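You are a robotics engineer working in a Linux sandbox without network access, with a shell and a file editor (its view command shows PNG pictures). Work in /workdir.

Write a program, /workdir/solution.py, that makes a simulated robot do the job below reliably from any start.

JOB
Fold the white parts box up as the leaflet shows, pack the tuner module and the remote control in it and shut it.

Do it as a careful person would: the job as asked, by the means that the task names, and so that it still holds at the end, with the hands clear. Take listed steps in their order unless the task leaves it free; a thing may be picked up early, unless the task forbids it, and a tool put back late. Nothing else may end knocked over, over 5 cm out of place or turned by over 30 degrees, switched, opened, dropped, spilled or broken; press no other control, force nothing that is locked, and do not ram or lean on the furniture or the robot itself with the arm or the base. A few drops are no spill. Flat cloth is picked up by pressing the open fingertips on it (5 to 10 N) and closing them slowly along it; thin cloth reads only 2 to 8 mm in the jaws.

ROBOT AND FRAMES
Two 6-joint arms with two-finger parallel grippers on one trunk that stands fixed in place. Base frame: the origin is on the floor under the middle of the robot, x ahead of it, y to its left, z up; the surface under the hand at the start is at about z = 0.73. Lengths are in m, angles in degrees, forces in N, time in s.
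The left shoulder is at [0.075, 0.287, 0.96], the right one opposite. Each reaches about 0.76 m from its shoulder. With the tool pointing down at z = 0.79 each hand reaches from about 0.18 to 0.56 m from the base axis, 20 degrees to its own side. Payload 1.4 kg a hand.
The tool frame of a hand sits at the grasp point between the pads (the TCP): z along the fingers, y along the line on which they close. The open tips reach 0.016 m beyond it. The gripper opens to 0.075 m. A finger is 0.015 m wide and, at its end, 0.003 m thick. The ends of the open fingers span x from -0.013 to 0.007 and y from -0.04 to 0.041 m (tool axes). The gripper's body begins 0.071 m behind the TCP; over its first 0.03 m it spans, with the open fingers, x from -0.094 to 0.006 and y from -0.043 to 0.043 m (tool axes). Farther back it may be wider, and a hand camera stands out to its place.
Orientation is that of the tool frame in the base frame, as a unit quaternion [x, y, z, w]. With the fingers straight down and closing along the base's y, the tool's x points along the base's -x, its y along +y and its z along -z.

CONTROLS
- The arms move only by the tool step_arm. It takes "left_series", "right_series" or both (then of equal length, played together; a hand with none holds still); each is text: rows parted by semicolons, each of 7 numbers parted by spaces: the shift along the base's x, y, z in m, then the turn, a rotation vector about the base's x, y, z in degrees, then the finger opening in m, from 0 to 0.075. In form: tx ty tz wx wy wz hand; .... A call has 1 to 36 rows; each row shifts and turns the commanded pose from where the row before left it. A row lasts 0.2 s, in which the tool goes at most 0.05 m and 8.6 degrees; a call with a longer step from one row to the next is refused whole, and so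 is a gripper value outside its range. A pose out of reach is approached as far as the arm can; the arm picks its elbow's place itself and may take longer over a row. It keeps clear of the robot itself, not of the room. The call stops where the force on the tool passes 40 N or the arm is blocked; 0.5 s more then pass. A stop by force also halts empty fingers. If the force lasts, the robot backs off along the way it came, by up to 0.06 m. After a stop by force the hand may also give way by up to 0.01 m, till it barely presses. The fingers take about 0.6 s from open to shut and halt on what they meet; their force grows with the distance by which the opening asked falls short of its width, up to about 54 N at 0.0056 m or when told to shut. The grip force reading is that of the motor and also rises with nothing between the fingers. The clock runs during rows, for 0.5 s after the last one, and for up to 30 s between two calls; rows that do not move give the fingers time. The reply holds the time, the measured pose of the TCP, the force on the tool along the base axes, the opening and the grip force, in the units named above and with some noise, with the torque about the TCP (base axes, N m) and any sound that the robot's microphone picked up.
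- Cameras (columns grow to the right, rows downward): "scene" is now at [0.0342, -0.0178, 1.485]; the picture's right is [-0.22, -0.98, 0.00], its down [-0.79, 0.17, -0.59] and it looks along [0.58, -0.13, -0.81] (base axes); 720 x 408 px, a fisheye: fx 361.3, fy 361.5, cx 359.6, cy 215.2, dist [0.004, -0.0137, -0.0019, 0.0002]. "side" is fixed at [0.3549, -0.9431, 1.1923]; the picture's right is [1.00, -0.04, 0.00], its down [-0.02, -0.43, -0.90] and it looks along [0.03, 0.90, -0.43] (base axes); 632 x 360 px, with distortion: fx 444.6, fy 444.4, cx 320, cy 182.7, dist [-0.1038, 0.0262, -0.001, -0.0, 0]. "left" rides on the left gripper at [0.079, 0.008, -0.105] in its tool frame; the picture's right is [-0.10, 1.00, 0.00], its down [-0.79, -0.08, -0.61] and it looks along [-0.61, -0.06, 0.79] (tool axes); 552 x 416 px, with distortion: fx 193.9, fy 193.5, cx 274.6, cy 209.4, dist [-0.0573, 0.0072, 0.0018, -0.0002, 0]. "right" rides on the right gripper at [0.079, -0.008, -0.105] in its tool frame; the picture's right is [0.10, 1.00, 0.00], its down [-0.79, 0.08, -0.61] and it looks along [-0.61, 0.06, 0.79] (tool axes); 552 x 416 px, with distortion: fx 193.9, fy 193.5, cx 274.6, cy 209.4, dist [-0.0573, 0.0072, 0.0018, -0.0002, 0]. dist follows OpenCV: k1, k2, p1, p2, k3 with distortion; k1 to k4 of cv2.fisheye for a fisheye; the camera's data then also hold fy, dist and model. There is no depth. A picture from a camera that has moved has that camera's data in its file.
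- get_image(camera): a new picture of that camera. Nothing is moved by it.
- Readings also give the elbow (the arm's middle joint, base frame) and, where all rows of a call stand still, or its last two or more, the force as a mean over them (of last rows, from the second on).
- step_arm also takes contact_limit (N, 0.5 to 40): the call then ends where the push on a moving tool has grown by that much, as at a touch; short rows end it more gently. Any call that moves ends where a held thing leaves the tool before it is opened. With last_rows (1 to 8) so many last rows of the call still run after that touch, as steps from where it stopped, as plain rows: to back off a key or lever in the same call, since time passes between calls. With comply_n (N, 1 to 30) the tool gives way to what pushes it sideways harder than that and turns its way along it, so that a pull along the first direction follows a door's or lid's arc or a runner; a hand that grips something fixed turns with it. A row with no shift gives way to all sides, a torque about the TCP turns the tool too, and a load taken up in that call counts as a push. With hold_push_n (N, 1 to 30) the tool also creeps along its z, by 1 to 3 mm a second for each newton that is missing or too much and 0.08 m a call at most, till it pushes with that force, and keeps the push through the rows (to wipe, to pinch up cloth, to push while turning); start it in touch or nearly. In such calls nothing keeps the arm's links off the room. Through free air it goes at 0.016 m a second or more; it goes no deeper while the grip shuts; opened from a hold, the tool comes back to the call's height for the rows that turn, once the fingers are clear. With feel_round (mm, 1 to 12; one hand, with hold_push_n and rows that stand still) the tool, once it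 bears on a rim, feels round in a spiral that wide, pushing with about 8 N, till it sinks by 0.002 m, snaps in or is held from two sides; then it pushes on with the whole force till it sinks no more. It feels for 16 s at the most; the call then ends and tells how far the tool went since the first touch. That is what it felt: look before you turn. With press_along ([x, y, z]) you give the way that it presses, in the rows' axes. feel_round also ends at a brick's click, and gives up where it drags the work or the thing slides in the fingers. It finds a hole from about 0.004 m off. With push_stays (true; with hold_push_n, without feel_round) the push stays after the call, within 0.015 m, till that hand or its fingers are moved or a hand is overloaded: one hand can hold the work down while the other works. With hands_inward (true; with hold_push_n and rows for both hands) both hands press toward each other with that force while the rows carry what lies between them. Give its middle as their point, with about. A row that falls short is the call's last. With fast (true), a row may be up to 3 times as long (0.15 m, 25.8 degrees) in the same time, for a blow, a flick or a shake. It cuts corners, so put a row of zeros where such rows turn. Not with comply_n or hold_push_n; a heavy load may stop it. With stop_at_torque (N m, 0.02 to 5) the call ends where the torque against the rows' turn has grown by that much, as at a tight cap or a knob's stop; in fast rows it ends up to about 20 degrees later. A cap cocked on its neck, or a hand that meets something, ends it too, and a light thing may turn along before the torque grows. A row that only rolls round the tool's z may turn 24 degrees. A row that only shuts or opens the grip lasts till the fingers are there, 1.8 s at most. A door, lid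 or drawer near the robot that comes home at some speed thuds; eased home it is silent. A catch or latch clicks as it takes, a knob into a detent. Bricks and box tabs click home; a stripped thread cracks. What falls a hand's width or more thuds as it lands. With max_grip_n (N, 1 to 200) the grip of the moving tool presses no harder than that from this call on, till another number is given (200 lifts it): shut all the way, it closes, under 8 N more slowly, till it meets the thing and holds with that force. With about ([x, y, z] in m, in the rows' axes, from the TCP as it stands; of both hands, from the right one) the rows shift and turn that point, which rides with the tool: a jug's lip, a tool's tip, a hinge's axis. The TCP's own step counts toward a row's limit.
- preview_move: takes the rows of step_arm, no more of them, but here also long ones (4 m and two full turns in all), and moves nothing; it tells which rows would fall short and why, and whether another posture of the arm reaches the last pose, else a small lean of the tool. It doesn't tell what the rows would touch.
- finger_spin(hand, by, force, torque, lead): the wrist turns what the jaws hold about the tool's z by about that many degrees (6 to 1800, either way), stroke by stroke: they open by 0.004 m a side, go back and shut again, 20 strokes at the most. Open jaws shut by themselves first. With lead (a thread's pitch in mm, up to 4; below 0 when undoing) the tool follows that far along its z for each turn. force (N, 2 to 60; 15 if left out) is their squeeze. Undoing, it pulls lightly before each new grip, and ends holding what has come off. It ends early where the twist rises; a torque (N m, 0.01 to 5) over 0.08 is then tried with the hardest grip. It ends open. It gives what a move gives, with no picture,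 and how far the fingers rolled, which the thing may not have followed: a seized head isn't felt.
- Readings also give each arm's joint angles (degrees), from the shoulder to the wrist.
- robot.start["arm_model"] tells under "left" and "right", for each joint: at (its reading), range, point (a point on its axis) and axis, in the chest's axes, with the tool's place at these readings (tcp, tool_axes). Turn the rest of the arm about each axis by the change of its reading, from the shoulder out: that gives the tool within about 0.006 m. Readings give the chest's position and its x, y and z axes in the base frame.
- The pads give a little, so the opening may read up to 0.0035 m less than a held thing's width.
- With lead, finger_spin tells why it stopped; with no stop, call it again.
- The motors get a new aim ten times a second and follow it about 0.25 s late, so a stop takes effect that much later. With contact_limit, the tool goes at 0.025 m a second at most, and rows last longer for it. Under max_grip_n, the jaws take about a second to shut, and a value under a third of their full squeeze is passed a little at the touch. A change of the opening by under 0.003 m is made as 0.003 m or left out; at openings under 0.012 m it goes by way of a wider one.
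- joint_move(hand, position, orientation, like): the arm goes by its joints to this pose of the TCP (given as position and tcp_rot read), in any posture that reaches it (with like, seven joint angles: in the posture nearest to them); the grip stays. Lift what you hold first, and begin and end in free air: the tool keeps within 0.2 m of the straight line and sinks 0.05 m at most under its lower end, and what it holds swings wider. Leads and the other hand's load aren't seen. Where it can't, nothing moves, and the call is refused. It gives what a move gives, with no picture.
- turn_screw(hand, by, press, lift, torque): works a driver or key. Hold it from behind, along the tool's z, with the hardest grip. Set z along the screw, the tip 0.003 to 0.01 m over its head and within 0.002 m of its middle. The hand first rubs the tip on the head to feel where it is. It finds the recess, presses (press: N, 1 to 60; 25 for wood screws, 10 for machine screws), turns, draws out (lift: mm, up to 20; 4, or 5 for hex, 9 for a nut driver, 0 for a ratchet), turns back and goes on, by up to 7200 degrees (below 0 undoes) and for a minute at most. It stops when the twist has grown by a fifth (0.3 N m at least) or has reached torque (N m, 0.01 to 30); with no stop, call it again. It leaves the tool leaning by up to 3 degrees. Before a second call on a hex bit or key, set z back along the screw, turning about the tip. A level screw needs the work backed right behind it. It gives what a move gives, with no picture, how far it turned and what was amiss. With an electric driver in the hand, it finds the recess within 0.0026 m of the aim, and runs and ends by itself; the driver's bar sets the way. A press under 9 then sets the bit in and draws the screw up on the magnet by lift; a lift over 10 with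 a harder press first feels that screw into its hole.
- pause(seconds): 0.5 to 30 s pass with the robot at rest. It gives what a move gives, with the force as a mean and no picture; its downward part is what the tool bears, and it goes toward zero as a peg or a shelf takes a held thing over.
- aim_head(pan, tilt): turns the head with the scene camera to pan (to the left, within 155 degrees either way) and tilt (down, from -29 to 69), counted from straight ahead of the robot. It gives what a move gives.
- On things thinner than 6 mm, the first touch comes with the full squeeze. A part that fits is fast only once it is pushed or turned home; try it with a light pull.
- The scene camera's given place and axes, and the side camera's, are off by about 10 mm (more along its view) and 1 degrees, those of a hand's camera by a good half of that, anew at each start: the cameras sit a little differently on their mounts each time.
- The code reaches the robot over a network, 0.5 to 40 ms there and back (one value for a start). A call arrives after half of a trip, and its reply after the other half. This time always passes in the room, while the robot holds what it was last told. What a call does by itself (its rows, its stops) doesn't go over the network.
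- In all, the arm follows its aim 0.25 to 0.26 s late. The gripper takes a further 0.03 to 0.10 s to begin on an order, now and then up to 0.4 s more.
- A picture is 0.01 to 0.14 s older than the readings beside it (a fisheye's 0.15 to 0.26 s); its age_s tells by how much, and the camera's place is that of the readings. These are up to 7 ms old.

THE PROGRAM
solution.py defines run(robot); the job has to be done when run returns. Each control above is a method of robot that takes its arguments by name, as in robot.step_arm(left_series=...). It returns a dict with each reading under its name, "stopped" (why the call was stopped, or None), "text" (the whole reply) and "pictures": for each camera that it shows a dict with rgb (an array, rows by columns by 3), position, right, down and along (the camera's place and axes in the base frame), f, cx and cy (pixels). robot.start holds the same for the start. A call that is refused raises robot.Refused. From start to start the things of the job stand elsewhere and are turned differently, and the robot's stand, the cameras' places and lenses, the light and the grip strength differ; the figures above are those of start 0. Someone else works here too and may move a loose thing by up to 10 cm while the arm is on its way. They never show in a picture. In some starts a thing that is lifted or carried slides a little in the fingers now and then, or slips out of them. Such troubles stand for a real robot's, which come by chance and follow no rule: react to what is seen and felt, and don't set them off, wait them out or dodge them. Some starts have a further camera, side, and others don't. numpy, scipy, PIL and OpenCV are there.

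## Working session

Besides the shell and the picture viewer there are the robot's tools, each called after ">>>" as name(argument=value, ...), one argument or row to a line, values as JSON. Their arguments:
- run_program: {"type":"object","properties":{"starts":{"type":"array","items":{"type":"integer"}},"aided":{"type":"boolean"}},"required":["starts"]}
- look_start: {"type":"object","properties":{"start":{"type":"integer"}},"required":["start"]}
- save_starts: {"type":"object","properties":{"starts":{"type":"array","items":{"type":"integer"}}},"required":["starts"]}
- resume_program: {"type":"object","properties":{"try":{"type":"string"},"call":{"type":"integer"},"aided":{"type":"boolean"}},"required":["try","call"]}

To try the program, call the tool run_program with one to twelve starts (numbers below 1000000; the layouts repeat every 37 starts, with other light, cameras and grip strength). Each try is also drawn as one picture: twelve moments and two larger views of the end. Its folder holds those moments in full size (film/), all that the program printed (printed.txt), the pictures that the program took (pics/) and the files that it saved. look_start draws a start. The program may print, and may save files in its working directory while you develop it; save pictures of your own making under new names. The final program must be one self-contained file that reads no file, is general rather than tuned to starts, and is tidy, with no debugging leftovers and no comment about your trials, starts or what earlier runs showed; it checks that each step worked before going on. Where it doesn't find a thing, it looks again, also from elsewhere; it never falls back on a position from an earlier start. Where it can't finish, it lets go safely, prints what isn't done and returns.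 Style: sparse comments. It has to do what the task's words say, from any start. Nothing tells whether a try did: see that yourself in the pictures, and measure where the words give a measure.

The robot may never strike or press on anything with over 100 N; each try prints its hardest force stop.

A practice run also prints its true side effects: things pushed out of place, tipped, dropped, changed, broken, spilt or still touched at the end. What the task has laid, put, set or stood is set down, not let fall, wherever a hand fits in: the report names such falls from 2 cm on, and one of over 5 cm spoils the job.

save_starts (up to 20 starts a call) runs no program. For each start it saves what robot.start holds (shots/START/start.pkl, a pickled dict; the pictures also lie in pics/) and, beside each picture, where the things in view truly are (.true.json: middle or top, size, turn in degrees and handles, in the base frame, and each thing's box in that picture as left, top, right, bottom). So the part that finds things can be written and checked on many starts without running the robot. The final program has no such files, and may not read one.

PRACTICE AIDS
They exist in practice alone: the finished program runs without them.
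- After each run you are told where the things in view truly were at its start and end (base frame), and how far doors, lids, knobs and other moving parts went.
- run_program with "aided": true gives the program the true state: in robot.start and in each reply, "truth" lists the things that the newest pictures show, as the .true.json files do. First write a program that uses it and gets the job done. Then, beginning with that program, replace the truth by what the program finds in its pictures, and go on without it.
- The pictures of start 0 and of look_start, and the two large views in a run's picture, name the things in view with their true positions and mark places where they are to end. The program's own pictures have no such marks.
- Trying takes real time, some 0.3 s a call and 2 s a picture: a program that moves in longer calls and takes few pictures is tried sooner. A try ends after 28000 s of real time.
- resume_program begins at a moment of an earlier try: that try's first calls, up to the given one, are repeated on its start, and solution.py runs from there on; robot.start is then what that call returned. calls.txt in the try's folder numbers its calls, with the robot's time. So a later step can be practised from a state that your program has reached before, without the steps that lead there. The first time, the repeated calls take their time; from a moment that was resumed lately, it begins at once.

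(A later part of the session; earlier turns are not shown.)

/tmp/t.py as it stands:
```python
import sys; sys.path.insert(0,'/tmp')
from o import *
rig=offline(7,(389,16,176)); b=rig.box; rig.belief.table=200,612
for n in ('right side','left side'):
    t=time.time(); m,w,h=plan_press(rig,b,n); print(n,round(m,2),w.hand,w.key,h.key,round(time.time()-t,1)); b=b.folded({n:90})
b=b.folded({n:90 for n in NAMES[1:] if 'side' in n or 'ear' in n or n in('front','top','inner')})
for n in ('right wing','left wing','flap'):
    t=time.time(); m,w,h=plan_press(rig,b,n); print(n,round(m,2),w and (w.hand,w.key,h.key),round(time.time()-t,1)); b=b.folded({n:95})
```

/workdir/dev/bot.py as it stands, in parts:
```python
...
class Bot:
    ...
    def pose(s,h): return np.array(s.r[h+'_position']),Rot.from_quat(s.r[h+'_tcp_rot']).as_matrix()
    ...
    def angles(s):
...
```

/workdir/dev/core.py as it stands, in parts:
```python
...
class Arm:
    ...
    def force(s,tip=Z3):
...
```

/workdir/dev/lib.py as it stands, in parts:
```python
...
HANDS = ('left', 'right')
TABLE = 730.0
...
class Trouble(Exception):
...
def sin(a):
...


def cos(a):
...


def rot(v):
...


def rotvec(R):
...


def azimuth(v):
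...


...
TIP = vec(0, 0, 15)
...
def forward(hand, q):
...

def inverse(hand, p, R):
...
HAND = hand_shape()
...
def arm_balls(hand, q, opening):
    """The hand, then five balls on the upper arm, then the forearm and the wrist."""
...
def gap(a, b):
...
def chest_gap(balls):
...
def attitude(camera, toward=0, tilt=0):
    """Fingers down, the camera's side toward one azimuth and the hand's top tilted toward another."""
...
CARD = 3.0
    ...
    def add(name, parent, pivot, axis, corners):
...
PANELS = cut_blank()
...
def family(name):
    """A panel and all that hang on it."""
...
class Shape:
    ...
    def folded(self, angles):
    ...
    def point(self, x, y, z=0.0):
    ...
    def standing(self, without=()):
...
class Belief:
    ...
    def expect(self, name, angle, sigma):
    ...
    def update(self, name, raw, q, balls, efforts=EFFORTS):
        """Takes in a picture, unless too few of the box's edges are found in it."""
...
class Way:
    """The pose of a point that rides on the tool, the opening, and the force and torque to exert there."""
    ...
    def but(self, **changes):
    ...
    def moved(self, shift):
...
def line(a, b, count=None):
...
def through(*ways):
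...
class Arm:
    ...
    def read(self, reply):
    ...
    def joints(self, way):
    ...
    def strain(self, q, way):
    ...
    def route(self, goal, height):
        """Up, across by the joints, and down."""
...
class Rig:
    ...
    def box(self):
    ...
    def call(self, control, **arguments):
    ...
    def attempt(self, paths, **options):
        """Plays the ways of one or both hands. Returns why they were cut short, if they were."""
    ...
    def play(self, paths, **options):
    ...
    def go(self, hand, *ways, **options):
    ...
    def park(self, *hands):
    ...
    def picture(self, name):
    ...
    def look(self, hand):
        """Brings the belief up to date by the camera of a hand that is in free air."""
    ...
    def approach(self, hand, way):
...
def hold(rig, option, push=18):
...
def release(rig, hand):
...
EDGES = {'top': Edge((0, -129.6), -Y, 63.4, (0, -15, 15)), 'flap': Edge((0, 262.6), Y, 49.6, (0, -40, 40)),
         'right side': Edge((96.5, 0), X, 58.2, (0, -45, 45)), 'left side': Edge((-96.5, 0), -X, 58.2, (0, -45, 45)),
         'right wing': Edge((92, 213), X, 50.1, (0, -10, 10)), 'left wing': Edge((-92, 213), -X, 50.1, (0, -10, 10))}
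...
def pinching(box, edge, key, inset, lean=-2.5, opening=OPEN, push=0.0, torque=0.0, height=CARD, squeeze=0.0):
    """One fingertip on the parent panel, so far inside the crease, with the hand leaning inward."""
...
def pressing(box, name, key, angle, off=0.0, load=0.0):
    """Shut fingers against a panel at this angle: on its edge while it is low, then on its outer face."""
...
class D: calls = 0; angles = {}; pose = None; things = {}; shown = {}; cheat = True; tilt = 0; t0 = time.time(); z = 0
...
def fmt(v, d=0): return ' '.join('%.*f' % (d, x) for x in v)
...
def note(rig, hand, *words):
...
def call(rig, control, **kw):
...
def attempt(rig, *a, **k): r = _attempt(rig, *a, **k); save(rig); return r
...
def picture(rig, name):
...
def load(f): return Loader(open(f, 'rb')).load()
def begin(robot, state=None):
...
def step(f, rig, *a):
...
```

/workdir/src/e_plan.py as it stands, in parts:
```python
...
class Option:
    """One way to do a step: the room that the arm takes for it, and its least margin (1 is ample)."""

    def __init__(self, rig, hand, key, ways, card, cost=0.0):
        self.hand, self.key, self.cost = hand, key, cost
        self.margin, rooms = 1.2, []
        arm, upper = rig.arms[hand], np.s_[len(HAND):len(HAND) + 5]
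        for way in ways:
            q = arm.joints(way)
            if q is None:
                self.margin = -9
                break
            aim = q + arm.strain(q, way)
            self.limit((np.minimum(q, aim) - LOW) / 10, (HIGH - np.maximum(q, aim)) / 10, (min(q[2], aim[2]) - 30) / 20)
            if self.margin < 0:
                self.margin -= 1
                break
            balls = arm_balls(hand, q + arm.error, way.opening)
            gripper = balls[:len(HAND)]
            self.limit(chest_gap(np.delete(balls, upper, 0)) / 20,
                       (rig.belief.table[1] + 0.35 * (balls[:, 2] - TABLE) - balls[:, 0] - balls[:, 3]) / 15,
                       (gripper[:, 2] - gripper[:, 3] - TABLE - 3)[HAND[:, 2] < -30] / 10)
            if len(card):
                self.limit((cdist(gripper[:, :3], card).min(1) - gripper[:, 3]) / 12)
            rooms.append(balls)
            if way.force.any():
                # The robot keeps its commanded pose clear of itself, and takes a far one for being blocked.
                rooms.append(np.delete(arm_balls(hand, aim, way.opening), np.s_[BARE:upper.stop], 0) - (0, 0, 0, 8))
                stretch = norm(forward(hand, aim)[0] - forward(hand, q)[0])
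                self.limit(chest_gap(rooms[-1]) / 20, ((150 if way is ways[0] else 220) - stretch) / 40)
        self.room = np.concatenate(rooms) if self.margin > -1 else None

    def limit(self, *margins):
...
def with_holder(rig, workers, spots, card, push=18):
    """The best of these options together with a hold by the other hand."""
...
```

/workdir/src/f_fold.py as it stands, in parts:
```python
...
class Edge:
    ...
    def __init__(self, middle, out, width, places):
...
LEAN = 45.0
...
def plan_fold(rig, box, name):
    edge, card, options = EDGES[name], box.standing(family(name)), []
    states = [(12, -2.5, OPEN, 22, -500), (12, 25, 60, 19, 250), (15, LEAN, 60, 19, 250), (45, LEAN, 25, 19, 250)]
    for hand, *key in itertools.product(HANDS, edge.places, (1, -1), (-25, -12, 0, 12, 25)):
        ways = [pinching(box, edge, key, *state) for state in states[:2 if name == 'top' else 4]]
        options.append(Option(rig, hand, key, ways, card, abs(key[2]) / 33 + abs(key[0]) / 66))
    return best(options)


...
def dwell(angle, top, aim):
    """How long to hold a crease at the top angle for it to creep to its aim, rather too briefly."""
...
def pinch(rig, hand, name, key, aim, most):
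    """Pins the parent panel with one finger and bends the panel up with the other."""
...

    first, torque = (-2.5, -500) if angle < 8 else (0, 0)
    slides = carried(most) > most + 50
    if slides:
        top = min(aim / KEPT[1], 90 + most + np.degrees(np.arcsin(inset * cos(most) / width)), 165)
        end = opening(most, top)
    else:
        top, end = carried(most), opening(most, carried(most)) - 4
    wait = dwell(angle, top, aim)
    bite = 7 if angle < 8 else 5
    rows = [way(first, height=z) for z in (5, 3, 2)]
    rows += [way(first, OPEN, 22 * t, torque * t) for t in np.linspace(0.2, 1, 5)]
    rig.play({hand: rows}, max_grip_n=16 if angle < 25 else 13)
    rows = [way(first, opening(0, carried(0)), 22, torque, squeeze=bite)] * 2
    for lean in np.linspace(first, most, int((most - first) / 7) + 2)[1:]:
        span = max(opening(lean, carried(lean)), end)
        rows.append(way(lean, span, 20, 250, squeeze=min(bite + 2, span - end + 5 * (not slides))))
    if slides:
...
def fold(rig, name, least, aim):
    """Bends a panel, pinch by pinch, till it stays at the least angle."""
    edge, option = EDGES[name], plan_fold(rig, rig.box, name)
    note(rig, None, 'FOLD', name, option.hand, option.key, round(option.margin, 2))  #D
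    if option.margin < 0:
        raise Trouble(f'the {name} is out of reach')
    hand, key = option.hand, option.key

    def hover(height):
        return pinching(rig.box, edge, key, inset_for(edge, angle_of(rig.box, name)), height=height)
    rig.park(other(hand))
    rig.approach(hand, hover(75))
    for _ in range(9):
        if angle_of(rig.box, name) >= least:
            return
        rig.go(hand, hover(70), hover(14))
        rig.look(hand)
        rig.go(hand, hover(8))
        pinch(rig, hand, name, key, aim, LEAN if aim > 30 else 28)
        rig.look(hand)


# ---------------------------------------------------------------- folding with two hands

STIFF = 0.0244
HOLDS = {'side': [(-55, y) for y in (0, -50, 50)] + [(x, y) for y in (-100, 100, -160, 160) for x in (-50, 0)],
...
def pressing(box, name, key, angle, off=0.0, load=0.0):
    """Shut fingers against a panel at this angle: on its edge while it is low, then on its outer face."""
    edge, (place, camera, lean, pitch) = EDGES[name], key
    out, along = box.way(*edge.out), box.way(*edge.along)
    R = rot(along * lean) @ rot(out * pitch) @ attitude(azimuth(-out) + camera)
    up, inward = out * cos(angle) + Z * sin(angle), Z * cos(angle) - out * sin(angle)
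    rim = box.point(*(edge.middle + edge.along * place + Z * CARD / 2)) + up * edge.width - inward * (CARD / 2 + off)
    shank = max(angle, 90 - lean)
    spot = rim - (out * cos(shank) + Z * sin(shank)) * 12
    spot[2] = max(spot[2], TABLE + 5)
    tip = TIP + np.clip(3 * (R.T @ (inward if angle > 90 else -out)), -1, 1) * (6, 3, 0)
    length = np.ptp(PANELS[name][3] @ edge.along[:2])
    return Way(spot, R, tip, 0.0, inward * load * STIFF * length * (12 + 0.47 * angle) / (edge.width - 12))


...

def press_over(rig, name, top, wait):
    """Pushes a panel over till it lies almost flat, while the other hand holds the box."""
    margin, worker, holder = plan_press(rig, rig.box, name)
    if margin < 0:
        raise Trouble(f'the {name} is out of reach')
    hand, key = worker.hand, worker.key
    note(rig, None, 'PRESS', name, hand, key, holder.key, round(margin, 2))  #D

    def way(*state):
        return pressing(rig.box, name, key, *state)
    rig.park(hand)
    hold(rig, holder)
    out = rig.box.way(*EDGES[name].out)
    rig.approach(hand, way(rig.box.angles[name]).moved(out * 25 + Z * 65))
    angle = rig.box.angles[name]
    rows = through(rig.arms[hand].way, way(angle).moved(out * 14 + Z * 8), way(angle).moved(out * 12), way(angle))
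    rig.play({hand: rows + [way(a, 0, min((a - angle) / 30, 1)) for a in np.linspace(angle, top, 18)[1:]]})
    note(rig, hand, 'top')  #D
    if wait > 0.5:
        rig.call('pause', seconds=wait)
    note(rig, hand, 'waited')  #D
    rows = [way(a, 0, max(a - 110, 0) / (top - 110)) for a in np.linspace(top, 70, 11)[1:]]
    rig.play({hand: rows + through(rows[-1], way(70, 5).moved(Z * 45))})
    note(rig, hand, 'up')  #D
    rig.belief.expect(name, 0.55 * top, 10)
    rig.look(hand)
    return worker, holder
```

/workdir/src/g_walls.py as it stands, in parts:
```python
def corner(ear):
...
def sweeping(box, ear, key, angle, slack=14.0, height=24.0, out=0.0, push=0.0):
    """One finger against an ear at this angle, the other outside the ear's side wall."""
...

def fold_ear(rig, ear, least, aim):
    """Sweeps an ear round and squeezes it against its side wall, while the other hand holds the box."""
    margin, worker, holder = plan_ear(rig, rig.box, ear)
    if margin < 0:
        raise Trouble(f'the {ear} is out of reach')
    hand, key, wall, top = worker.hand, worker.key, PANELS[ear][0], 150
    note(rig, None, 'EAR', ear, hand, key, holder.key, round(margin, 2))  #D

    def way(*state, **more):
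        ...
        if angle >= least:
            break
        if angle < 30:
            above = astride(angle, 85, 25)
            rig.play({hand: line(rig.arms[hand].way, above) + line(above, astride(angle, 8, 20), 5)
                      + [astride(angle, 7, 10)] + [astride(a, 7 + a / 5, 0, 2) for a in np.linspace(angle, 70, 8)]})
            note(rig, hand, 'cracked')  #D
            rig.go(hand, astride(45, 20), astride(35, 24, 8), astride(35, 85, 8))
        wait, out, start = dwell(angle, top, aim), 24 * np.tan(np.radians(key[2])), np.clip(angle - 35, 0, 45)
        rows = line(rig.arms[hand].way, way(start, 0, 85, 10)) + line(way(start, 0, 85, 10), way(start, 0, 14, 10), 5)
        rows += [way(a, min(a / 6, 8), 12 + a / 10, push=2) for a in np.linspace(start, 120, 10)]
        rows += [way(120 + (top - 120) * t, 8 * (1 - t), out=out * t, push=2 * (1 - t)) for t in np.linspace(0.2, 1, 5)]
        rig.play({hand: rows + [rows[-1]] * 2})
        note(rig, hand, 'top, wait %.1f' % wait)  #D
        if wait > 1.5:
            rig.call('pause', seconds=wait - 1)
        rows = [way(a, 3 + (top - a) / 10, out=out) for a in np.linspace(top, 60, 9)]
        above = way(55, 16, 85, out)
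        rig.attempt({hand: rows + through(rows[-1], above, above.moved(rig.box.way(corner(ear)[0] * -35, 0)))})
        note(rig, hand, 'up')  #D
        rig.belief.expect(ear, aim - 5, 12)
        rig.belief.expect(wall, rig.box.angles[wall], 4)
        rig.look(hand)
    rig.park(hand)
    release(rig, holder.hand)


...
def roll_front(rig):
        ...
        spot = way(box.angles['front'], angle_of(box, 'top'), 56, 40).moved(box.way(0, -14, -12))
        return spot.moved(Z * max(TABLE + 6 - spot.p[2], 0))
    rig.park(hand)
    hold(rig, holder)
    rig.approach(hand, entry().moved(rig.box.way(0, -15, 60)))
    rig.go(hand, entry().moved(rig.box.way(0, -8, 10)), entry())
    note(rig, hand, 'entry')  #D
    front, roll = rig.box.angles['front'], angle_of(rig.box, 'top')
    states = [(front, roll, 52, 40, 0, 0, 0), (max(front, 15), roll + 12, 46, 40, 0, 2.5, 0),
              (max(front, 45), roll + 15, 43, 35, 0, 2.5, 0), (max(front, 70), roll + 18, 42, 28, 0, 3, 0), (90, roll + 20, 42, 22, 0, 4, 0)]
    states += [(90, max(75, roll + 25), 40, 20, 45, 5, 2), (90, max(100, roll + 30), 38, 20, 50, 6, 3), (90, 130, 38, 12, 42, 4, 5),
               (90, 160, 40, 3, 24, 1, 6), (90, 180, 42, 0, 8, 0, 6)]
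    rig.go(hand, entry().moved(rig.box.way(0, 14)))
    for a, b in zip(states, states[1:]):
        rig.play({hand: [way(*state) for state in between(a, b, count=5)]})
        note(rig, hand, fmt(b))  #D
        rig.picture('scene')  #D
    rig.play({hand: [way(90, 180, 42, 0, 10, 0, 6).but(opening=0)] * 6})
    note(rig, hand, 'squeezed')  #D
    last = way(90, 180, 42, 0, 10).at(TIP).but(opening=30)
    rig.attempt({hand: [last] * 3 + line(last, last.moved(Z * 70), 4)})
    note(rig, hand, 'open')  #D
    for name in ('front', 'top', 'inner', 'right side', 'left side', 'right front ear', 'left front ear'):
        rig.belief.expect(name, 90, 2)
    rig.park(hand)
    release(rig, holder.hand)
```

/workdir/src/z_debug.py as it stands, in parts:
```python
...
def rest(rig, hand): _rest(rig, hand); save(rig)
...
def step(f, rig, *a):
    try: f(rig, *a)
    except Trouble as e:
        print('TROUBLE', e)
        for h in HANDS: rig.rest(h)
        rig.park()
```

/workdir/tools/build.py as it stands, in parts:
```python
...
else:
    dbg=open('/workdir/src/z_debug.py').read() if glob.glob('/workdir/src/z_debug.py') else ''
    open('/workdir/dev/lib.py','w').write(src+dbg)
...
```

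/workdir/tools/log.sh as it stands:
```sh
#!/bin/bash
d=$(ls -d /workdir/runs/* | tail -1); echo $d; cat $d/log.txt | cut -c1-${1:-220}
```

```bash
cd /workdir && python - <<'E'
p='/workdir/src/f_fold.py'; s=open(p).read()
s=s.replace('''def press_over(rig, name, top, wait):''','''def press_over(rig, name, top, wait, extra=0.0):''')
s=s.replace('''    rig.play({hand: rows + [way(a, 0, min((a - angle) / 30, 1)) for a in np.linspace(angle, top, 18)[1:]]})
''','''    rows += [way(a, 0, min((a - angle) / 30, 1) + extra * max(a - 120, 0) / (top - 120)) for a in np.linspace(angle, top, 18)[1:]]
    rig.play({hand: rows})
''')
s=s.replace("rows = [way(a, 0, max(a - 110, 0) / (top - 110)) for a in np.linspace(top, 70, 11)[1:]]","rows = [way(a, 0, (1 + extra) * max(a - 110, 0) / (top - 110)) for a in np.linspace(top, 70, 11)[1:]]")
s=s.replace('''    rig.belief.expect(name, 0.55 * top, 10)
    rig.look(hand)
    return worker, holder
''','''    rig.belief.expect(name, 0.58 * top, 10)
    for child in family(name)[1:]:
        rig.belief.expect(child, -9, 4)
    rig.look(hand)
    rig.park(hand)
    release(rig, holder.hand)
''')
s=s.replace("spot = rim - (out * cos(shank) + Z * sin(shank)) * 12","spot = rim - (out * cos(shank) + Z * sin(shank)) * 10")
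s=s.replace("pinch(rig, hand, name, key, aim, LEAN if aim > 30 else 28)","pinch(rig, hand, name, key, aim, LEAN if aim > 30 else 28)")
open(p,'w').write(s)
p='/workdir/src/g_walls.py'; s=open(p).read()
s=s.replace("wait, out, start = dwell(angle, top, aim),","wait, out, start = 8,")
s=s.replace("        if wait > 1.5:\n            rig.call('pause', seconds=wait - 1)\n","        rig.call('pause', seconds=wait)\n")
s=s.replace("rig.belief.expect(ear, aim - 5, 12)\n        rig.belief.expect(wall, rig.box.angles[wall], 4)","rig.belief.expect(ear, aim, 12)\n        rig.belief.expect(wall, 83, 5)")
s=s.replace('''        rig.look(hand)
    rig.park(hand)
    release(rig, holder.hand)


def nudging''','''        rig.look(hand)
    if min(rig.box.angles[name] for name in family(wall)) > 60:
        right_wall(rig, hand, ear, key)
    rig.park(hand)
    release(rig, holder.hand)


def nudging''')
s=s.replace('''def fold_ear(rig, ear, least, aim):''','''def right_wall(rig, hand, ear, key):
    """Pushes a side wall in till its ears stand on the floor. The crease's friction keeps it there."""
    (s, t), box = corner(ear), rig.box
    R = sweeping(box, ear, key, 90).R
    tip = TIP + (6 * key[0], np.sign(R[:, 1] @ box.way(s, 0)) * 20, 0)

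    def way(out, height, push=0.0):
        return Way(box.point(s * (98 + out), t * 30, height), R, tip, 40.0, box.way(-s * push, 0))
    rig.go(hand, way(22, 85), way(22, 60), way(20, 42), way(10, 42, 1), way(3, 42, 2), way(0, 42, 3), way(-1, 42, 3.5))
    note(rig, hand, 'nudged')  #D
    rig.go(hand, way(0, 42, 1.5), way(3, 42), way(14, 42), way(14, 85))
    note(rig, hand, 'left')  #D
    rig.belief.expect(PANELS[ear][0], 89, 3)


def fold_ear(rig, ear, least, aim):''')
s=s.replace('''    states = [(front, roll, 52, 40, 0, 0, 0), (max(front, 15), roll + 12, 46, 40, 0, 2.5, 0),
              (max(front, 45), roll + 15, 43, 35, 0, 2.5, 0), (max(front, 70), roll + 18, 42, 28, 0, 3, 0), (90, roll + 20, 42, 22, 0, 4, 0)]
    states += [(90, max(75, roll + 25), 40, 20, 45, 5, 2), (90, max(100, roll + 30), 38, 20, 50, 6, 3), (90, 130, 38, 12, 42, 4, 5),
               (90, 160, 40, 3, 24, 1, 6), (90, 180, 42, 0, 8, 0, 6)]''','''    states = [(front, roll, 52, 40, 0, 0, 0), (max(front, 15), roll + 15, 46, 40, 0, 2, 0),
              (max(front, 45), roll + 22, 43, 35, 0, 2.3, 0), (max(front, 70), roll + 24, 42, 28, 0, 2.5, 0), (88, roll + 26, 42, 22, 0, 3, 0)]
    states += [(89, max(75, roll + 30), 40, 20, 45, 4.5, 0), (89, max(100, roll + 35), 38, 20, 50, 5, 1), (90, 130, 38, 12, 42, 4, 4),
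               (90, 160, 40, 3, 24, 1, 5), (90, 180, 42, 0, 8, 0, 5)]''')
s=s.replace("        rig.picture('scene')  #D\n    rig.play({hand: [way(90, 180","    rig.play({hand: [way(90, 180")
open(p,'w').write(s)
E
cat > exp/e.py <<'E'
def run(robot):
    rig = begin(robot, ('032_start7', 31)); rig.look('right')
    step(press_over, rig, 'right side', 165, 6, 1.3)
    step(fold, rig, 'left side', 55, 80)
    step(press_over, rig, 'left side', 165, 6, 2)
    for n in ('right front ear', 'left front ear', 'right back ear', 'left back ear'): step(fold_ear, rig, n, 80, 87)
    step(fold, rig, 'top', 10, 17)
    rig.park(); rig.picture('scene')
    step(roll_front, rig)
    rig.park(); rig.picture('scene')
E
python tools/build.py exp/e.py
```

```text
(no output)
```

>>> resume_program(
  try="032_start7",
  call=31,
  aided=true,
)

```text
start 7: the program ran to its end; ended at 397 s after 165 calls; force stops 0; side effects: none; picture: runs/034_start7/film.png
truly, at the start (base frame, m): white parts box middle [0.389, 0.016, 0.731], turned 176.0 degrees; tuner module middle [0.52, 0.301, 0.738], turned 4.0 degrees; white parts box inside top [0.389, 0.014, 0.733], turned 176.0 degrees; remote control middle [0.381, -0.438, 0.738], turned 114.0 degrees; white parts box right front ear middle [0.271, 0.122, 0.731], turned to -0.0 degrees (shut 90.0, open 0.0); white parts box front wall middle [0.396, 0.116, 0.731], turned to -0.0 degrees (shut 90.0, open 0.0); white parts box right side middle [0.263, 0.025, 0.731], turned to -0.0 degrees (shut 90.0, open 0.0); white parts box wall top middle [0.398, 0.149, 0.731], turned to -0.0 degrees (shut 90.0, open 0.0); white parts box inner wall middle [0.401, 0.181, 0.731], turned to -0.0 degrees (shut 90.0,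 open 0.0); white parts box right lid wing middle [0.261, -0.175, 0.731], turned to 0.0 degrees (shut 90.0, open 0.0); white parts box right back ear middle [0.257, -0.072, 0.731], turned to 0.0 degrees (shut 90.0, open 0.0); white parts box lid middle [0.375, -0.18, 0.731], turned to -0.0 degrees (shut 90.0, open 0.0); white parts box back wall middle [0.381, -0.085, 0.731], turned to -0.0 degrees (shut 90.0, open 0.0); white parts box lid flap middle [0.368, -0.27, 0.731], turned to -0.0 degrees (shut 90.0, open 0.0); white parts box left front ear middle [0.521, 0.104, 0.731], turned to -0.0 degrees (shut 90.0, open 0.0); white parts box left side middle [0.514, 0.007, 0.731], turned to 0.0 degrees (shut 90.0, open 0.0)
truly, at the end (base frame, m): white parts box middle [0.341, -0.006, 0.731], turned 167.0 degrees; tuner module middle [0.52, 0.301, 0.738], turned 4.0 degrees; white parts box inside top [0.341, -0.008, 0.733], turned 167.0 degrees; remote control middle [0.381, -0.438, 0.738], turned 114.0 degrees; white parts box lid flap middle [0.277, -0.286, 0.732], turned to 0.1 degrees (shut 90.0, open 0.0); white parts box lid middle [0.298, -0.198, 0.732], turned to -0.2 degrees (shut 90.0, open 0.0); white parts box left lid wing middle [0.408, -0.226, 0.732], turned to 0.0 degrees (shut 90.0, open 0.0); white parts box inner wall middle [0.364, 0.091, 0.814], turned to 27.4 degrees (shut 90.0, open 0.0); white parts box right lid wing middle [0.186, -0.176, 0.732], turned to 0.8 degrees (shut 90.0, open 0.0); white parts box wall top middle [0.365, 0.096, 0.783], turned to 19.1 degrees (shut 90.0, open 0.0); green magnet ring middle [0.288, -0.586, 0.745], turned -78.0 degrees; white parts box right front ear middle [0.279, 0.079, 0.769], turned to 86.6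 degrees (shut 90.0, open 0.0); white parts box back wall middle [0.319, -0.105, 0.732], turned to 0.1 degrees (shut 90.0, open 0.0); white parts box left back ear middle [0.402, -0.093, 0.769], turned to 85.6 degrees (shut 90.0, open 0.0); spacer ring middle [0.388, -0.585, 0.745], turned -90.0 degrees; white parts box front wall middle [0.361, 0.08, 0.756], turned to 55.5 degrees (shut 90.0, open 0.0)
truly, parts that move: white parts box right front ear turns from 90 (shut) to 0 (open) degrees: -0 at the start, -0.1 to 146 on the way, 86.6 at the end; white parts box front wall turns from 90 (shut) to 0 (open) degrees: -0 at the start, -0.2 to 98.7 on the way, 55.5 at the end; white parts box right side turns from 90 (shut) to 0 (open) degrees: -0 at the start, -0 to 88.3 on the way, 69 at the end; white parts box wall top turns from 90 (shut) to 0 (open) degrees: -0 at the start, -0 to 39.8 on the way, 19.1 at the end; white parts box inner wall turns from 90 (shut) to 0 (open) degrees: -0 at the start, -0 to 49.4 on the way, 27.4 at the end; white parts box right lid wing turns from 90 (shut) to 0 (open) degrees: 0 at the start, 0 to 0.9 on the way, 0.8 at the end; white parts box right back ear turns from 90 (shut) to 0 (open) degrees: 0 at the start, 0 to 0 on the way, -0 at the end; white parts box lid turns from 90 (shut) to 0 (open) degrees: -0 at the start, -0.6 to 0.2 on the way, -0.2 at the end
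```

```bash
cd /workdir; tools/log.sh
```

```text
/workdir/runs/034_start7
33 PRESS right side right [0, -90, -10, 0] ((np.float64(-50.0), -160, 3.0), np.float64(50.0), 10, 90) 1 |
   39 >> ['right hand out of reach, approached as far as the arm can: row 13 (row 13: the arm would meet the other arm; short by 0.019 m and 3.0 degrees)']
TROUBLE a move was cut short: out of reach
42 FOLD left side left [45, -1, -12] 1.01 |
52 pinch from -0 inset 11 top 52 end 63 wait 2.0 | l tip -84 -45 70 err 2 -0 -5 F 0 -1 4 g 74.7 | Lside 16
61 pinch from 16 inset 12 top 70 end 59 wait 2.0 | l tip -83 -46 71 err 1 -1 -4 F -0 -1 3 g 74.7 | Lside 31 | box moved -4 0 1 tilt 0
   69 >> ['stopped in row 36 (left hand): the arm was blocked (hand on something outside); the commanded pose is now the measured one']
71 pinch from 31 inset 18 top 93 end 49 wait 12.0 | l tip -70 -49 63 err 8 -4 -12 F -2 1 -0 g 75.0 | Lside 48 | box moved -7 -1 1 tilt 0
80 pinch from 48 inset 28 top 133 end 23 wait 0.0 | l tip -28 -47 75 err 1 -2 -0 F 0 1 -0 g 74.7 | Lside 66
82 PRESS left side right [0, -45, -10, 25] ((np.float64(50.0), -100, 3.0), np.float64(90.0), 10, 90) 1 |
   90 >> ['stopped in row 21 (right hand): the arm was blocked; the commanded pose is now the measured one']
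TROUBLE a move was cut short: stopped in row 21 (right hand): the arm was blocked; the commanded pose is now the measured one
93 EAR right front ear left (-1, 30, 3, 0) ((0, 50, 3.0), np.float64(-50.0), 10, -90) 1 | LFear -3 Lside 136 | box moved -42 -23 -9 tilt 0
   96 VISION right False 0.05 43.0 26.0 9.1 {'Lside': '66/77'}
101 cracked | l tip 58 -83 21 err -1 3 0 F -0 1 -1 g 45.1 | RFear 79 Rside 88 LFear -1 Lside 77
103 top, wait 8.0 | l tip 78 -37 21 err 1 -5 -3 F -1 2 -3 g 27.0 | RFear 146 Rside 81
105 up | l tip 33 -94 82 err 2 -0 -3 F 1 -1 4 g 57.2 | RFear 87 Rside 71
   107 VISION left True 0.61 0.2 0.8 0.2 {'RFear': '104/87', 'Rside': '83/71'}
109 EAR left front ear left (1, 15, 3, 0) ((0, 50, 3.0), np.float64(-130.0), 10, 90) 1 |
117 cracked | l tip -57 -82 19 err 2 4 -2 F 1 1 1 g 45.0 | LFear 73 Lside 75
119 top, wait 8.0 | l tip -77 -39 22 err -0 -7 -2 F 0 2 -1 g 26.9 | LFear 142 Lside 80
121 up | l tip -30 -94 85 err 0 -1 -0 F -0 1 -1 g 56.9 | LFear 84 Lside 76
TROUBLE the right back ear is out of reach
128 EAR left back ear right (-1, 30, 3, 0) ((0, -50, 3.0), np.float64(130.0), 10, -90) 1 |
136 cracked | r tip -56 83 22 err 3 -3 1 F 0 -1 2 g 45.0 | Lside 87 LBear 77
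138 top, wait 8.0 | r tip -76 37 22 err 1 4 -2 F 0 -1 -1 g 27.0 | Lside 81 LBear 146
140 up | r tip -30 93 84 err 1 -0 -1 F -0 -0 -1 g 56.7 | Lside 75 LBear 86
143 nudged | r tip -95 31 41 err 2 1 -1 F 3 -0 -1 g 40.0 | Lside 92
144 left | r tip -111 31 84 err 1 1 -1 F 0 1 4 g 39.6 | Lside 78
146 FOLD top left [0, 1, 25] 1.02 |
158 pinch from 0 inset 6 top 31 end 66 wait 12.0 | l tip -1 -124 75 err -1 0 0 F 1 -1 4 g 75.0 | top 6 inner 3
168 pinch from 8 inset 6 top 39 end 65 wait 5.5 | l tip 1 -123 74 err 1 0 -1 F 2 -2 6 g 75.0 | top 8 | box moved 1 3 -1 tilt 0
172 ROLL left (0, 1, 0) ((0, 35, 3.0), np.float64(-90.0), 25, 45) 1 |
180 entry | l tip 1 -206 5 err 1 -0 -1 F 0 2 -1 g 0.0 |
182 15 26 46 40 0 2 0 | l tip 2 -172 50 err 2 -3 1 F -0 4 -0 g 0.0 | front 12 top 19 inner 13
183 45 33 43 35 0 2 0 | l tip 1 -124 93 err 1 2 2 F 0 3 -1 g 0.0 | front 43 top 23 inner 15
184 70 35 42 28 0 2 0 | l tip 1 -79 106 err 1 4 2 F 0 1 -0 g 0.0 | front 72 top 19 inner 12
185 88 37 42 22 0 3 0 | l tip 2 -45 102 err 2 4 1 F 0 2 -2 g 0.0 | RFear 97 front 92 LFear 96
186 89 75 40 20 45 4 0 | l tip 1 -26 82 err 1 4 5 F -0 1 -7 g 44.9 | RFear 111 front 94 Rside 73 top 40 inner 20 LFear 108 Lside 76
187 89 100 38 20 50 5 1 | l tip 0 -24 73 err 0 5 14 F -1 1 -10 g 51.6 | RFear 116 Rside 75 top 38 inner 34 LFear 117
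188 90 130 38 12 42 4 4 | l tip 1 -22 69 err 1 13 29 F -1 4 -16 g 44.3 | top 31 inner 46
189 90 160 40 3 24 1 5 | l tip -0 -34 65 err -0 16 42 F -1 6 -19 g 25.4 | RFear 124 front 96 inner 49 LFear 122
190 90 180 42 0 8 0 5 | l tip -1 -43 64 err -1 20 46 F -2 5 -21 g 9.7 | RFear 133 front 98 top 38 inner 40 LFear 132
191 squeezed | l tip -1 -39 64 err -1 24 46 F -2 6 -22 g 0.0 | RFear 135 LFear 134
192 open | l tip -2 -67 89 err -2 2 2 F -0 -1 2 g 30.0 | RFear 87 front 78 Rside 69 top 28 LFear 85 Lside 70
```

```bash
cd /workdir && python tools/build.py lib && cat > /tmp/t3.py <<'E'
import sys,glob; sys.path.insert(0,'/workdir/dev')
from lib import *
rows=[]
for f in glob.glob('/workdir/runs/03*/st/*.pkl')+glob.glob('/workdir/runs/029*/st/*.pkl'):
    try: a,d=load(f)
    except Exception as e: continue
    for h,arm in a['arms'].items():
        dp=norm(arm.command[0]-arm.pose[0]); dr=norm(rotvec(arm.command[1]@arm.pose[1].T))
        qc=inverse(h,*arm.command)
        rows.append((dp,dr,abs(qc-arm.q).max() if qc is not None else 0,f[14:],h))
for k in range(3):
    seen=set(); print('--')
    for r in sorted(rows,key=lambda r:-r[k]):
        key=(round(r[0]),round(r[1]))
        if key in seen: continue
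        seen.add(key); print('%.0f mm %.1f deg joint %.1f %s %s'%r)
        if len(seen)>4: break
def off(rig,h,w,real=None):
    arm=rig.arms[h]; q=arm.joints(w); c=forward(h,q+arm.strain(q,w)); qr=arm.joints(real or w); p=forward(h,qr)
    return '%.0f mm %.1f deg'%(norm(c[0]-p[0]),norm(rotvec(c[1]@p[1].T))), (q+arm.strain(q,w)-qr)
rig=Rig.__new__(Rig); vars(rig).update(load('/workdir/runs/034_start7/st/88.pkl')[0])
print('press',off(rig,'right',pressing(rig.box,'left side',[0,-45,-10,25],165,0,3),pressing(rig.box,'left side',[0,-45,-10,25],145)))
vars(rig).update(load('/workdir/runs/034_start7/st/68.pkl')[0])
print('pinch',off(rig,'left',pinching(rig.box,EDGES['left side'],[45,-1,-12],18,45,49,20,250)))
vars(rig).update(load('/workdir/runs/032_start7/st/97.pkl')[0])
print('pinch',off(rig,'right',pinching(rig.box,EDGES['left side'],[-45,-1,25],46,45,24,20,250)))
vars(rig).update(load('/workdir/runs/032_start7/st/37.pkl')[0])
print('pinch ok',off(rig,'right',pinching(rig.box,EDGES['right side'],[0,1,25],48,45,24,20,250)))
E
python /tmp/t3.py
```

```text
--
119 mm 16.8 deg joint 8.3 032_start17/st/51.pkl right
116 mm 16.6 deg joint 7.3 032_start17/st/69.pkl right
115 mm 16.7 deg joint 7.9 032_start17/st/60.pkl right
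112 mm 20.3 deg joint 9.5 032_start17/st/38.pkl right
112 mm 16.6 deg joint 6.8 032_start17/st/79.pkl right
--
109 mm 21.2 deg joint 11.1 032_start26/st/49.pkl right
106 mm 20.9 deg joint 11.5 032_start26/st/38.pkl right
104 mm 20.4 deg joint 11.2 032_start26/st/28.pkl right
112 mm 20.3 deg joint 9.5 032_start17/st/38.pkl right
101 mm 19.8 deg joint 10.8 032_start26/st/19.pkl right
--
102 mm 17.6 deg joint 15.2 032_start17/st/122.pkl right
100 mm 18.1 deg joint 11.8 032_start17/st/132.pkl right
106 mm 20.9 deg joint 11.5 032_start26/st/38.pkl right
91 mm 14.5 deg joint 11.4 030_start7/st/157.pkl left
104 mm 20.4 deg joint 11.2 032_start26/st/28.pkl right
press ('157 mm 25.7 deg', array([ 2.3,  7.5,  7.7,  9.8,  6.7, -1.8]))
pinch ('166 mm 30.2 deg', array([ 0. ,  6.4,  3.8, 19.3,  2.7, -3.9]))
pinch ('149 mm 26.9 deg', array([ 0. ,  6.3,  3.7, 16.9, -4.4,  2.7]))
pinch ok ('85 mm 12.1 deg', array([  0. ,   5.8,   2.1, -10.7,  10.7,  -3.3]))
```

```bash
cd /workdir && cat > exp/e.py <<'E'
def run(robot):
    rig = begin(robot, ('032_start7', 31)); rig.look('right'); name = 'right side'; hand, key = 'right', (20, -90, 0, 0)
    class H: hand = 'left'; key = ((-50, -165, 3.0), 50, 25, 90)
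    def way(*s): return pressing(rig.box, name, key, *s)
    rig.park(hand); hold(rig, H); out = rig.box.way(1, 0); angle = rig.box.angles[name]
    rig.approach(hand, way(angle).moved(out * 15 + Z * 65))
    rows = through(rig.arms[hand].way, way(angle).moved(out * 14 + Z * 8), way(angle).moved(out * 12), way(angle))
    for a in np.linspace(angle, 140, 10)[1:]:
        rig.play({hand: rows + [way(a, 0, min((a - angle) / 30, 1))]}); rows = []
        if a > 100: note(rig, hand, 'a %.0f' % a)
    release(rig, 'left')
    for f in (9, 12, 15, 18, 21, 24, 27):
        w = way(145 + f / 2); w = w.but(force=-Z * f + out * -0.3 * f)
        if rig.attempt({hand: line(rig.arms[hand].way, w, 3) + [w] * 3}): break
        note(rig, hand, 'f', f, D.angles[name])
    rig.call('pause', seconds=6); note(rig, hand, D.angles[name])
    rig.play({hand: line(rig.arms[hand].way, way(135, 0, 1), 6) + [way(a, 0, max(a - 110, 0) / 30) for a in np.linspace(135, 70, 8)]})
    note(rig, hand, D.angles[name])
E
python tools/build.py exp/e.py
```

```text
(no output)
```

>>> resume_program(
  try="032_start7",
  call=31,
  aided=true,
)

```text
start 7: the program ran to its end; ended at 97 s after 29 calls; force stops 0; side effects: none; picture: runs/035_start7/film.png
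truly, at the start (base frame, m): white parts box middle [0.389, 0.016, 0.731], turned 176.0 degrees; tuner module middle [0.52, 0.301, 0.738], turned 4.0 degrees; white parts box inside top [0.389, 0.014, 0.733], turned 176.0 degrees; remote control middle [0.381, -0.438, 0.738], turned 114.0 degrees; white parts box right front ear middle [0.271, 0.122, 0.731], turned to -0.0 degrees (shut 90.0, open 0.0); white parts box front wall middle [0.396, 0.116, 0.731], turned to -0.0 degrees (shut 90.0, open 0.0); white parts box right side middle [0.263, 0.025, 0.731], turned to -0.0 degrees (shut 90.0, open 0.0); white parts box wall top middle [0.398, 0.149, 0.731], turned to -0.0 degrees (shut 90.0, open 0.0); white parts box inner wall middle [0.401, 0.181, 0.731], turned to -0.0 degrees (shut 90.0, open 0.0); white parts box right lid wing middle [0.261, -0.175, 0.731], turned to 0.0 degrees (shut 90.0, open 0.0); white parts box right back ear middle [0.257, -0.072, 0.731], turned to 0.0 degrees (shut 90.0, open 0.0); white parts box lid middle [0.375, -0.18, 0.731], turned to -0.0 degrees (shut 90.0, open 0.0); white parts box back wall middle [0.381, -0.085, 0.731], turned to -0.0 degrees (shut 90.0, open 0.0); white parts box lid flap middle [0.368, -0.27, 0.731], turned to -0.0 degrees (shut 90.0, open 0.0); white parts box left front ear middle [0.521, 0.104, 0.731], turned to -0.0 degrees (shut 90.0, open 0.0); white parts box left side middle [0.514, 0.007, 0.731], turned to 0.0 degrees (shut 90.0, open 0.0)
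truly, at the end (base frame, m): white parts box middle [0.396, 0.015, 0.731], turned 175.0 degrees; tuner module middle [0.52, 0.301, 0.738], turned 4.0 degrees; white parts box inside top [0.396, 0.013, 0.733], turned 175.0 degrees; remote control middle [0.381, -0.438, 0.738], turned 114.0 degrees; white parts box right side middle [0.304, 0.023, 0.76], turned to 97.4 degrees (shut 90.0, open 0.0); white parts box right back ear middle [0.276, -0.064, 0.763], turned to -44.6 degrees (shut 90.0, open 0.0); white parts box inner wall middle [0.411, 0.179, 0.732], turned to 0.2 degrees (shut 90.0, open 0.0); white parts box right front ear middle [0.291, 0.113, 0.763], turned to -44.6 degrees (shut 90.0, open 0.0); white parts box wall top middle [0.408, 0.147, 0.732], turned to -0.2 degrees (shut 90.0, open 0.0); white parts box left front ear middle [0.53, 0.101, 0.732], turned to 0.0 degrees (shut 90.0, open 0.0); white parts box front wall middle [0.405, 0.115, 0.732], turned to 0.0 degrees (shut 90.0, open 0.0); white parts box back wall middle [0.388, -0.086, 0.732], turned to 0.0 degrees (shut 90.0, open 0.0); white parts box right lid wing middle [0.266, -0.174, 0.732], turned to 0.1 degrees (shut 90.0, open 0.0); white parts box lid middle [0.379, -0.181, 0.732], turned to -0.0 degrees (shut 90.0, open 0.0); white parts box left side middle [0.522, 0.004, 0.732], turned to 0.0 degrees (shut 90.0, open 0.0); white parts box left back ear middle [0.513, -0.093, 0.732], turned to 0.2 degrees (shut 90.0, open 0.0)
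truly, parts that move: white parts box right front ear turns from 90 (shut) to 0 (open) degrees: -0 at the start, -78.8 to -0 on the way, -44.6 at the end; white parts box front wall turns from 90 (shut) to 0 (open) degrees: -0 at the start, -0 to 0.1 on the way, 0 at the end; white parts box right side turns from 90 (shut) to 0 (open) degrees: -0 at the start, -0 to 163.1 on the way, 97.4 at the end; white parts box wall top turns from 90 (shut) to 0 (open) degrees: -0 at the start, -0.2 to -0 on the way, -0.2 at the end; white parts box inner wall turns from 90 (shut) to 0 (open) degrees: -0 at the start, -0 to 0.2 on the way, 0.2 at the end; white parts box right lid wing turns from 90 (shut) to 0 (open) degrees: 0 at the start, 0 to 0.1 on the way, 0.1 at the end; white parts box right back ear turns from 90 (shut) to 0 (open) degrees: 0 at the start, -78.8 to 0 on the way, -44.6 at the end; white parts box lid turns from 90 (shut) to 0 (open) degrees: -0 at the start, -0.1 to 0.1 on the way, -0 at the end
```

```bash
cd /workdir; tools/log.sh
```

```text
/workdir/runs/035_start7
45 a 102 | r tip 76 20 48 err -12 0 -1 F -2 -0 1 g 0.0 | Rside 111
46 a 110 | r tip 72 20 46 err -10 -0 -1 F -2 -0 1 g 0.0 | Rside 117
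47 a 117 | r tip 65 20 42 err -11 0 -3 F -2 0 0 g 0.0 | Rside 126
48 a 125 | r tip 61 20 39 err -9 -0 -3 F -2 -0 -0 g 0.0 | Rside 133
49 a 132 | r tip 59 20 37 err -7 -0 -1 F -3 0 -2 g 0.0 | Rside 136
50 a 140 | r tip 57 20 36 err -3 -0 2 F -3 0 -5 g 0.0 | RFear -3 Rside 138 RBear -3
52 f 9 142.0 | r tip 54 20 32 err -2 -0 4 F -3 -0 -11 g 0.0 | RFear -11 Rside 142 RBear -11
53 f 12 145.5 | r tip 52 20 29 err -3 -0 3 F -3 0 -15 g 0.0 | RFear -19 Rside 146 RBear -19
54 f 15 148.4 | r tip 51 20 27 err -4 -0 1 F -4 -0 -17 g 0.0 | RFear -27 Rside 148 RBear -27
55 f 18 150.6 | r tip 50 19 25 err -4 -1 1 F -5 -0 -19 g 0.0 | RFear -34 Rside 151 RBear -34
56 f 21 155.0 | r tip 48 20 21 err -6 -0 -2 F -6 0 -23 g 0.0 | RFear -49 Rside 155 RBear -49
57 f 24 162.2 | r tip 45 20 15 err -8 -0 -6 F -6 0 -22 g 0.0 | RFear -74 Rside 162 RBear -75
58 f 27 162.9 | r tip 45 19 15 err -7 -1 -6 F -7 -0 -23 g 0.0 | RFear -78 RBear -79
59 163.1 | r tip 45 19 14 err -8 -1 -6 F -7 -1 -23 g 0.0 |
60 97.4 | r tip 118 22 43 err 0 2 -3 F 1 -1 2 g 0.0 | RFear -45 Rside 97 RBear -45 | box moved 3 0 0 tilt 0
```

```bash
cd /workdir && python - <<'E'
p='/workdir/src/f_fold.py'; s=open(p).read()
i=s.index('STIFF = 0.0244')
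s=s[:i]+'''STIFF = 0.014
HOLDS = {'side': [(-55, y) for y in (0, -50, 50)] + [(x, y) for y in (-100, 100, -160, 160) for x in (-50, 0)],
         'wing': [(x, y) for y in (240, 195, 150, 100) for x in (-60, 0)],
         'flap': [(x, y) for y in (145, 175) for x in (0, -60, 60)]}
CREASING = {'side': (149, 14), 'wing': (166, 0), 'flap': (176, 2)}


def pressing(box, name, key, angle, off=0.0, load=0.0, weight=0.0):
    """Shut fingers against a panel at this angle: on its edge while it is low, then on its outer face."""
    edge, (place, camera, lean, pitch) = EDGES[name], key
    out, along = box.way(*edge.out), box.way(*edge.along)
    R = rot(along * lean) @ rot(out * pitch) @ attitude(azimuth(-out) + camera)
    up, inward = out * cos(angle) + Z * sin(angle), Z * cos(angle) - out * sin(angle)
    rim = box.point(*(edge.middle + edge.along * place + Z * CARD / 2)) + up * edge.width - inward * (CARD / 2 + off)
    shank = max(angle, 90 - lean)
    spot = rim - (out * cos(shank) + Z * sin(shank)) * 11
    tip = TIP + np.clip(3 * (R.T @ (inward if angle > 90 else -out)), -1, 1) * (6, 3, 0)
    spring = STIFF * np.ptp(PANELS[name][3] @ edge.along[:2]) * (12 + 0.47 * angle) / (edge.width - 11)
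    return Way(spot, R, tip, 0.0, inward * load * spring - (Z + out * 0.15) * weight)


def plan_press(rig, box, name):
    edge, card, workers, kind = EDGES[name], box.standing(family(name)), [], name.split()[-1]
    top, weight = CREASING[kind]
    for hand, *key in itertools.product(HANDS, edge.places, range(-135, 181, 45), (-10, 5), (0, -25, 25)):
        ways = [pressing(box, name, key, *state) for state in ((55, 12), (110, 0, 1), (top, 0, 1, weight))]
        cost = 0.2 * (key[2] < 0) + abs(key[3]) / 60 + abs(key[0]) / 300 + 0.4 * (abs(key[1]) > 90)
        workers.append(Option(rig, hand, key, ways, card, cost))
    swept = np.concatenate([box.folded({name: angle}).standing() for angle in (90, 130, top)])
    return with_holder(rig, workers, [(x * (edge.out[0] or 1), y, CARD) for x, y in HOLDS[kind]], swept)


def press_over(rig, name):
    """Pushes a panel over and holds it down till its crease has set, while the other hand holds the box."""
    margin, worker, holder = plan_press(rig, rig.box, name)
    if margin < 0:
        raise Trouble(f'the {name} is out of reach')
    hand, key, (top, weight) = worker.hand, worker.key, CREASING[name.split()[-1]]
    note(rig, None, 'PRESS', name, hand, key, holder.key, round(margin, 2))  #D

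    def way(*state):
        return pressing(rig.box, name, key, *state)
    rig.park(hand)
    hold(rig, holder)
    rig.approach(hand, way(rig.box.angles[name], 14).moved(Z * 45))
    angle = rig.box.angles[name]
    rows = through(rig.arms[hand].way, way(angle, 14).moved(Z * 12), way(angle, 12), way(angle))
    rows += [way(a, 0, min((a - angle) / 30, 1)) for a in np.linspace(angle, top - 9, 11)[1:]]
    rig.play({hand: rows + line(rows[-1], way(top, 0, 1, weight), 5)})
    rig.call('pause', seconds=7)
    note(rig, hand, 'pressed')  #D
    rows = line(rig.arms[hand].way, way(top - 12, 0, 0.8), 5)
    rows += [way(a, 0, 0.8 * max(a - 100, 0) / (top - 112)) for a in np.linspace(top - 12, 75, 9)[1:]]
    rig.play({hand: rows + through(rows[-1], way(75, 5).moved(Z * 45))})
    note(rig, hand, 'up')  #D
    rig.belief.expect(name, 0.595 * top, 8)
    for child in family(name)[1:]:
        rig.belief.expect(child, -11, 4)
    rig.look(hand)
    rig.park(hand)
    release(rig, holder.hand)
'''
s=s.replace("    wait = dwell(angle, top, aim)\n","    wait = dwell(angle, top, aim) if most < LEAN else 0\n")
open(p,'w').write(s)
p='/workdir/src/e_plan.py'; s=open(p).read()
s=s.replace('''                stretch = norm(forward(hand, aim)[0] - forward(hand, q)[0])
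                self.limit(chest_gap(rooms[-1]) / 20, ((150 if way is ways[0] else 220) - stretch) / 40)
''','''                (p, R), (far, turned) = forward(hand, q), forward(hand, aim)
                stretch = max(norm(far - p) / 130, norm(rotvec(turned @ R.T)) / 23.5)
                self.limit(chest_gap(rooms[-1]) / 20, ((1.7 if way in passing else 1) - stretch) / 0.2)
''').replace("def __init__(self, rig, hand, key, ways, card, cost=0.0):","def __init__(self, rig, hand, key, ways, card, cost=0.0, passing=()):")
open(p,'w').write(s)
p='/workdir/src/f_fold.py'; s=open(p).read()
s=s.replace("options.append(Option(rig, hand, key, ways, card, abs(key[2]) / 33 + abs(key[0]) / 66))","options.append(Option(rig, hand, key, ways, card, abs(key[2]) / 33 + abs(key[0]) / 66, ways[1:]))")
s=s.replace("(15, LEAN, 60, 19, 250), (45, LEAN, 25, 19, 250)]","(15, LEAN, 60, 19, 250), (25, LEAN, 20, 19, 250)]")
open(p,'w').write(s)
p='/workdir/src/z_debug.py'; s=open(p).read()
s=s.replace('''        for h in HANDS: rig.rest(h)
        rig.park()''','''        for h in sorted(HANDS, key=lambda h: rig.arms[h].way.force[2] < -10):
            release(rig, h); rig.rest(h); rig.park(h)''')
open(p,'w').write(s)
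E
sed -i 's/^for n in (.right side.,.left side.):$/for n in EDGES: o=plan_fold(rig,b,n); print(n,o.hand,o.key,round(o.margin,2))\n&/' /tmp/t.py; python tools/build.py lib; python /tmp/t.py | sed 's/np.float64//g'
```

```text
top left [0, 1, 0] 1.2
flap right [0, -1, 0] 1.2
right side right [0, 1, 25] 1.14
left side left [45, -1, -12] 0.88
right wing right [0, 1, 0] 0.92
left wing right [0, 1, 0] 1.2
right side 1 right [0, -90, -10, 0] (((-50.0), -160, 3.0), (50.0), 10, 90) 1.1
left side 1 left [45, -45, -10, -25] (((55.0), 0, 3.0), (-130.0), 10, -90) 1.4
right wing 0.88 ('right', [10, 90, -10, 0], (((0.0), 100, 3.0), (90.0), 25, 45)) 1.2
left wing 1 ('right', [0, -90, 5, 0], (((60.0), 150, 3.0), (130.0), 10, 90)) 0.9
flap 1 ('right', [-40, 45, 5, 0], ((0, 145, 3.0), (90.0), 25, 45)) 0.6
```

```bash
cd /workdir && cat > /tmp/t3.py <<'E'
import sys,glob; sys.path.insert(0,'/workdir/dev')
from lib import *
rig=Rig.__new__(Rig); vars(rig).update(load('/workdir/runs/034_start7/st/38.pkl')[0])
L,R=rig.arms['left'],rig.arms['right']
print(L.q,inverse('left',*L.command),L.pose[0],L.command[0],R.q)
goal=pressing(rig.box,'right side',[0,-90,-10,0],72).moved(rig.box.way(25,0,65))
ways=R.route(goal,TABLE+95)
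A=arm_balls('left',L.q,0); C=arm_balls('left',inverse('left',*L.command),0)
for w in ways:
    q=R.joints(w); B=arm_balls('right',q,0)
    d=cdist(B[:,:3],C[:,:3])-B[:,3:]-C[:,3]; i,j=np.unravel_index(d.argmin(),d.shape)
    print(fmt(w.p),fmt(q),'%.0f %.0f'%(gap(B,A),gap(B,C)),i,j,len(HAND))
E
python /tmp/t3.py; sed -n 34,42p runs/034_start7/calls.txt
```

```text
[ 16.7  58.5  72.3  52.5  80.7 -24.6] [ 17.   64.3  74.4  47.2  81.2 -25.4] [456.4 171.7 745.5] [441.1 176.4 694.7] [ -8.1   4.  109.8  66.5  89.9  -8.2]
318 -317 934 -2 7 107 66 89 -9 397 401 42 63 52
331 -289 930 3 10 104 66 88 -11 360 365 42 63 52
340 -258 926 9 14 101 66 87 -12 323 327 42 63 52
346 -225 920 15 17 99 66 86 -13 286 290 42 63 52
348 -191 914 21 20 96 66 86 -14 250 254 42 63 52
345 -155 907 26 23 93 66 85 -15 208 221 42 63 52
338 -120 899 32 26 90 66 84 -17 167 178 65 60 52
326 -85 891 38 30 88 66 83 -18 129 133 65 60 52
310 -50 882 44 33 85 66 82 -19 92 93 65 60 52
289 -17 872 50 36 82 66 81 -20 63 58 65 59 52
263 13 861 55 39 79 66 80 -22 51 41 65 59 52
249 28 841 58 41 78 66 80 -22 53 39 65 58 52
34 55.9 s step_arm
35 58.3 s step_arm
36 59.0 s joint_move
37 59.1 s get_image
38 61.7 s step_arm
39 64.9 s step_arm
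40 65.7 s joint_move
41 66.4 s joint_move
42 69.4 s step_arm
```

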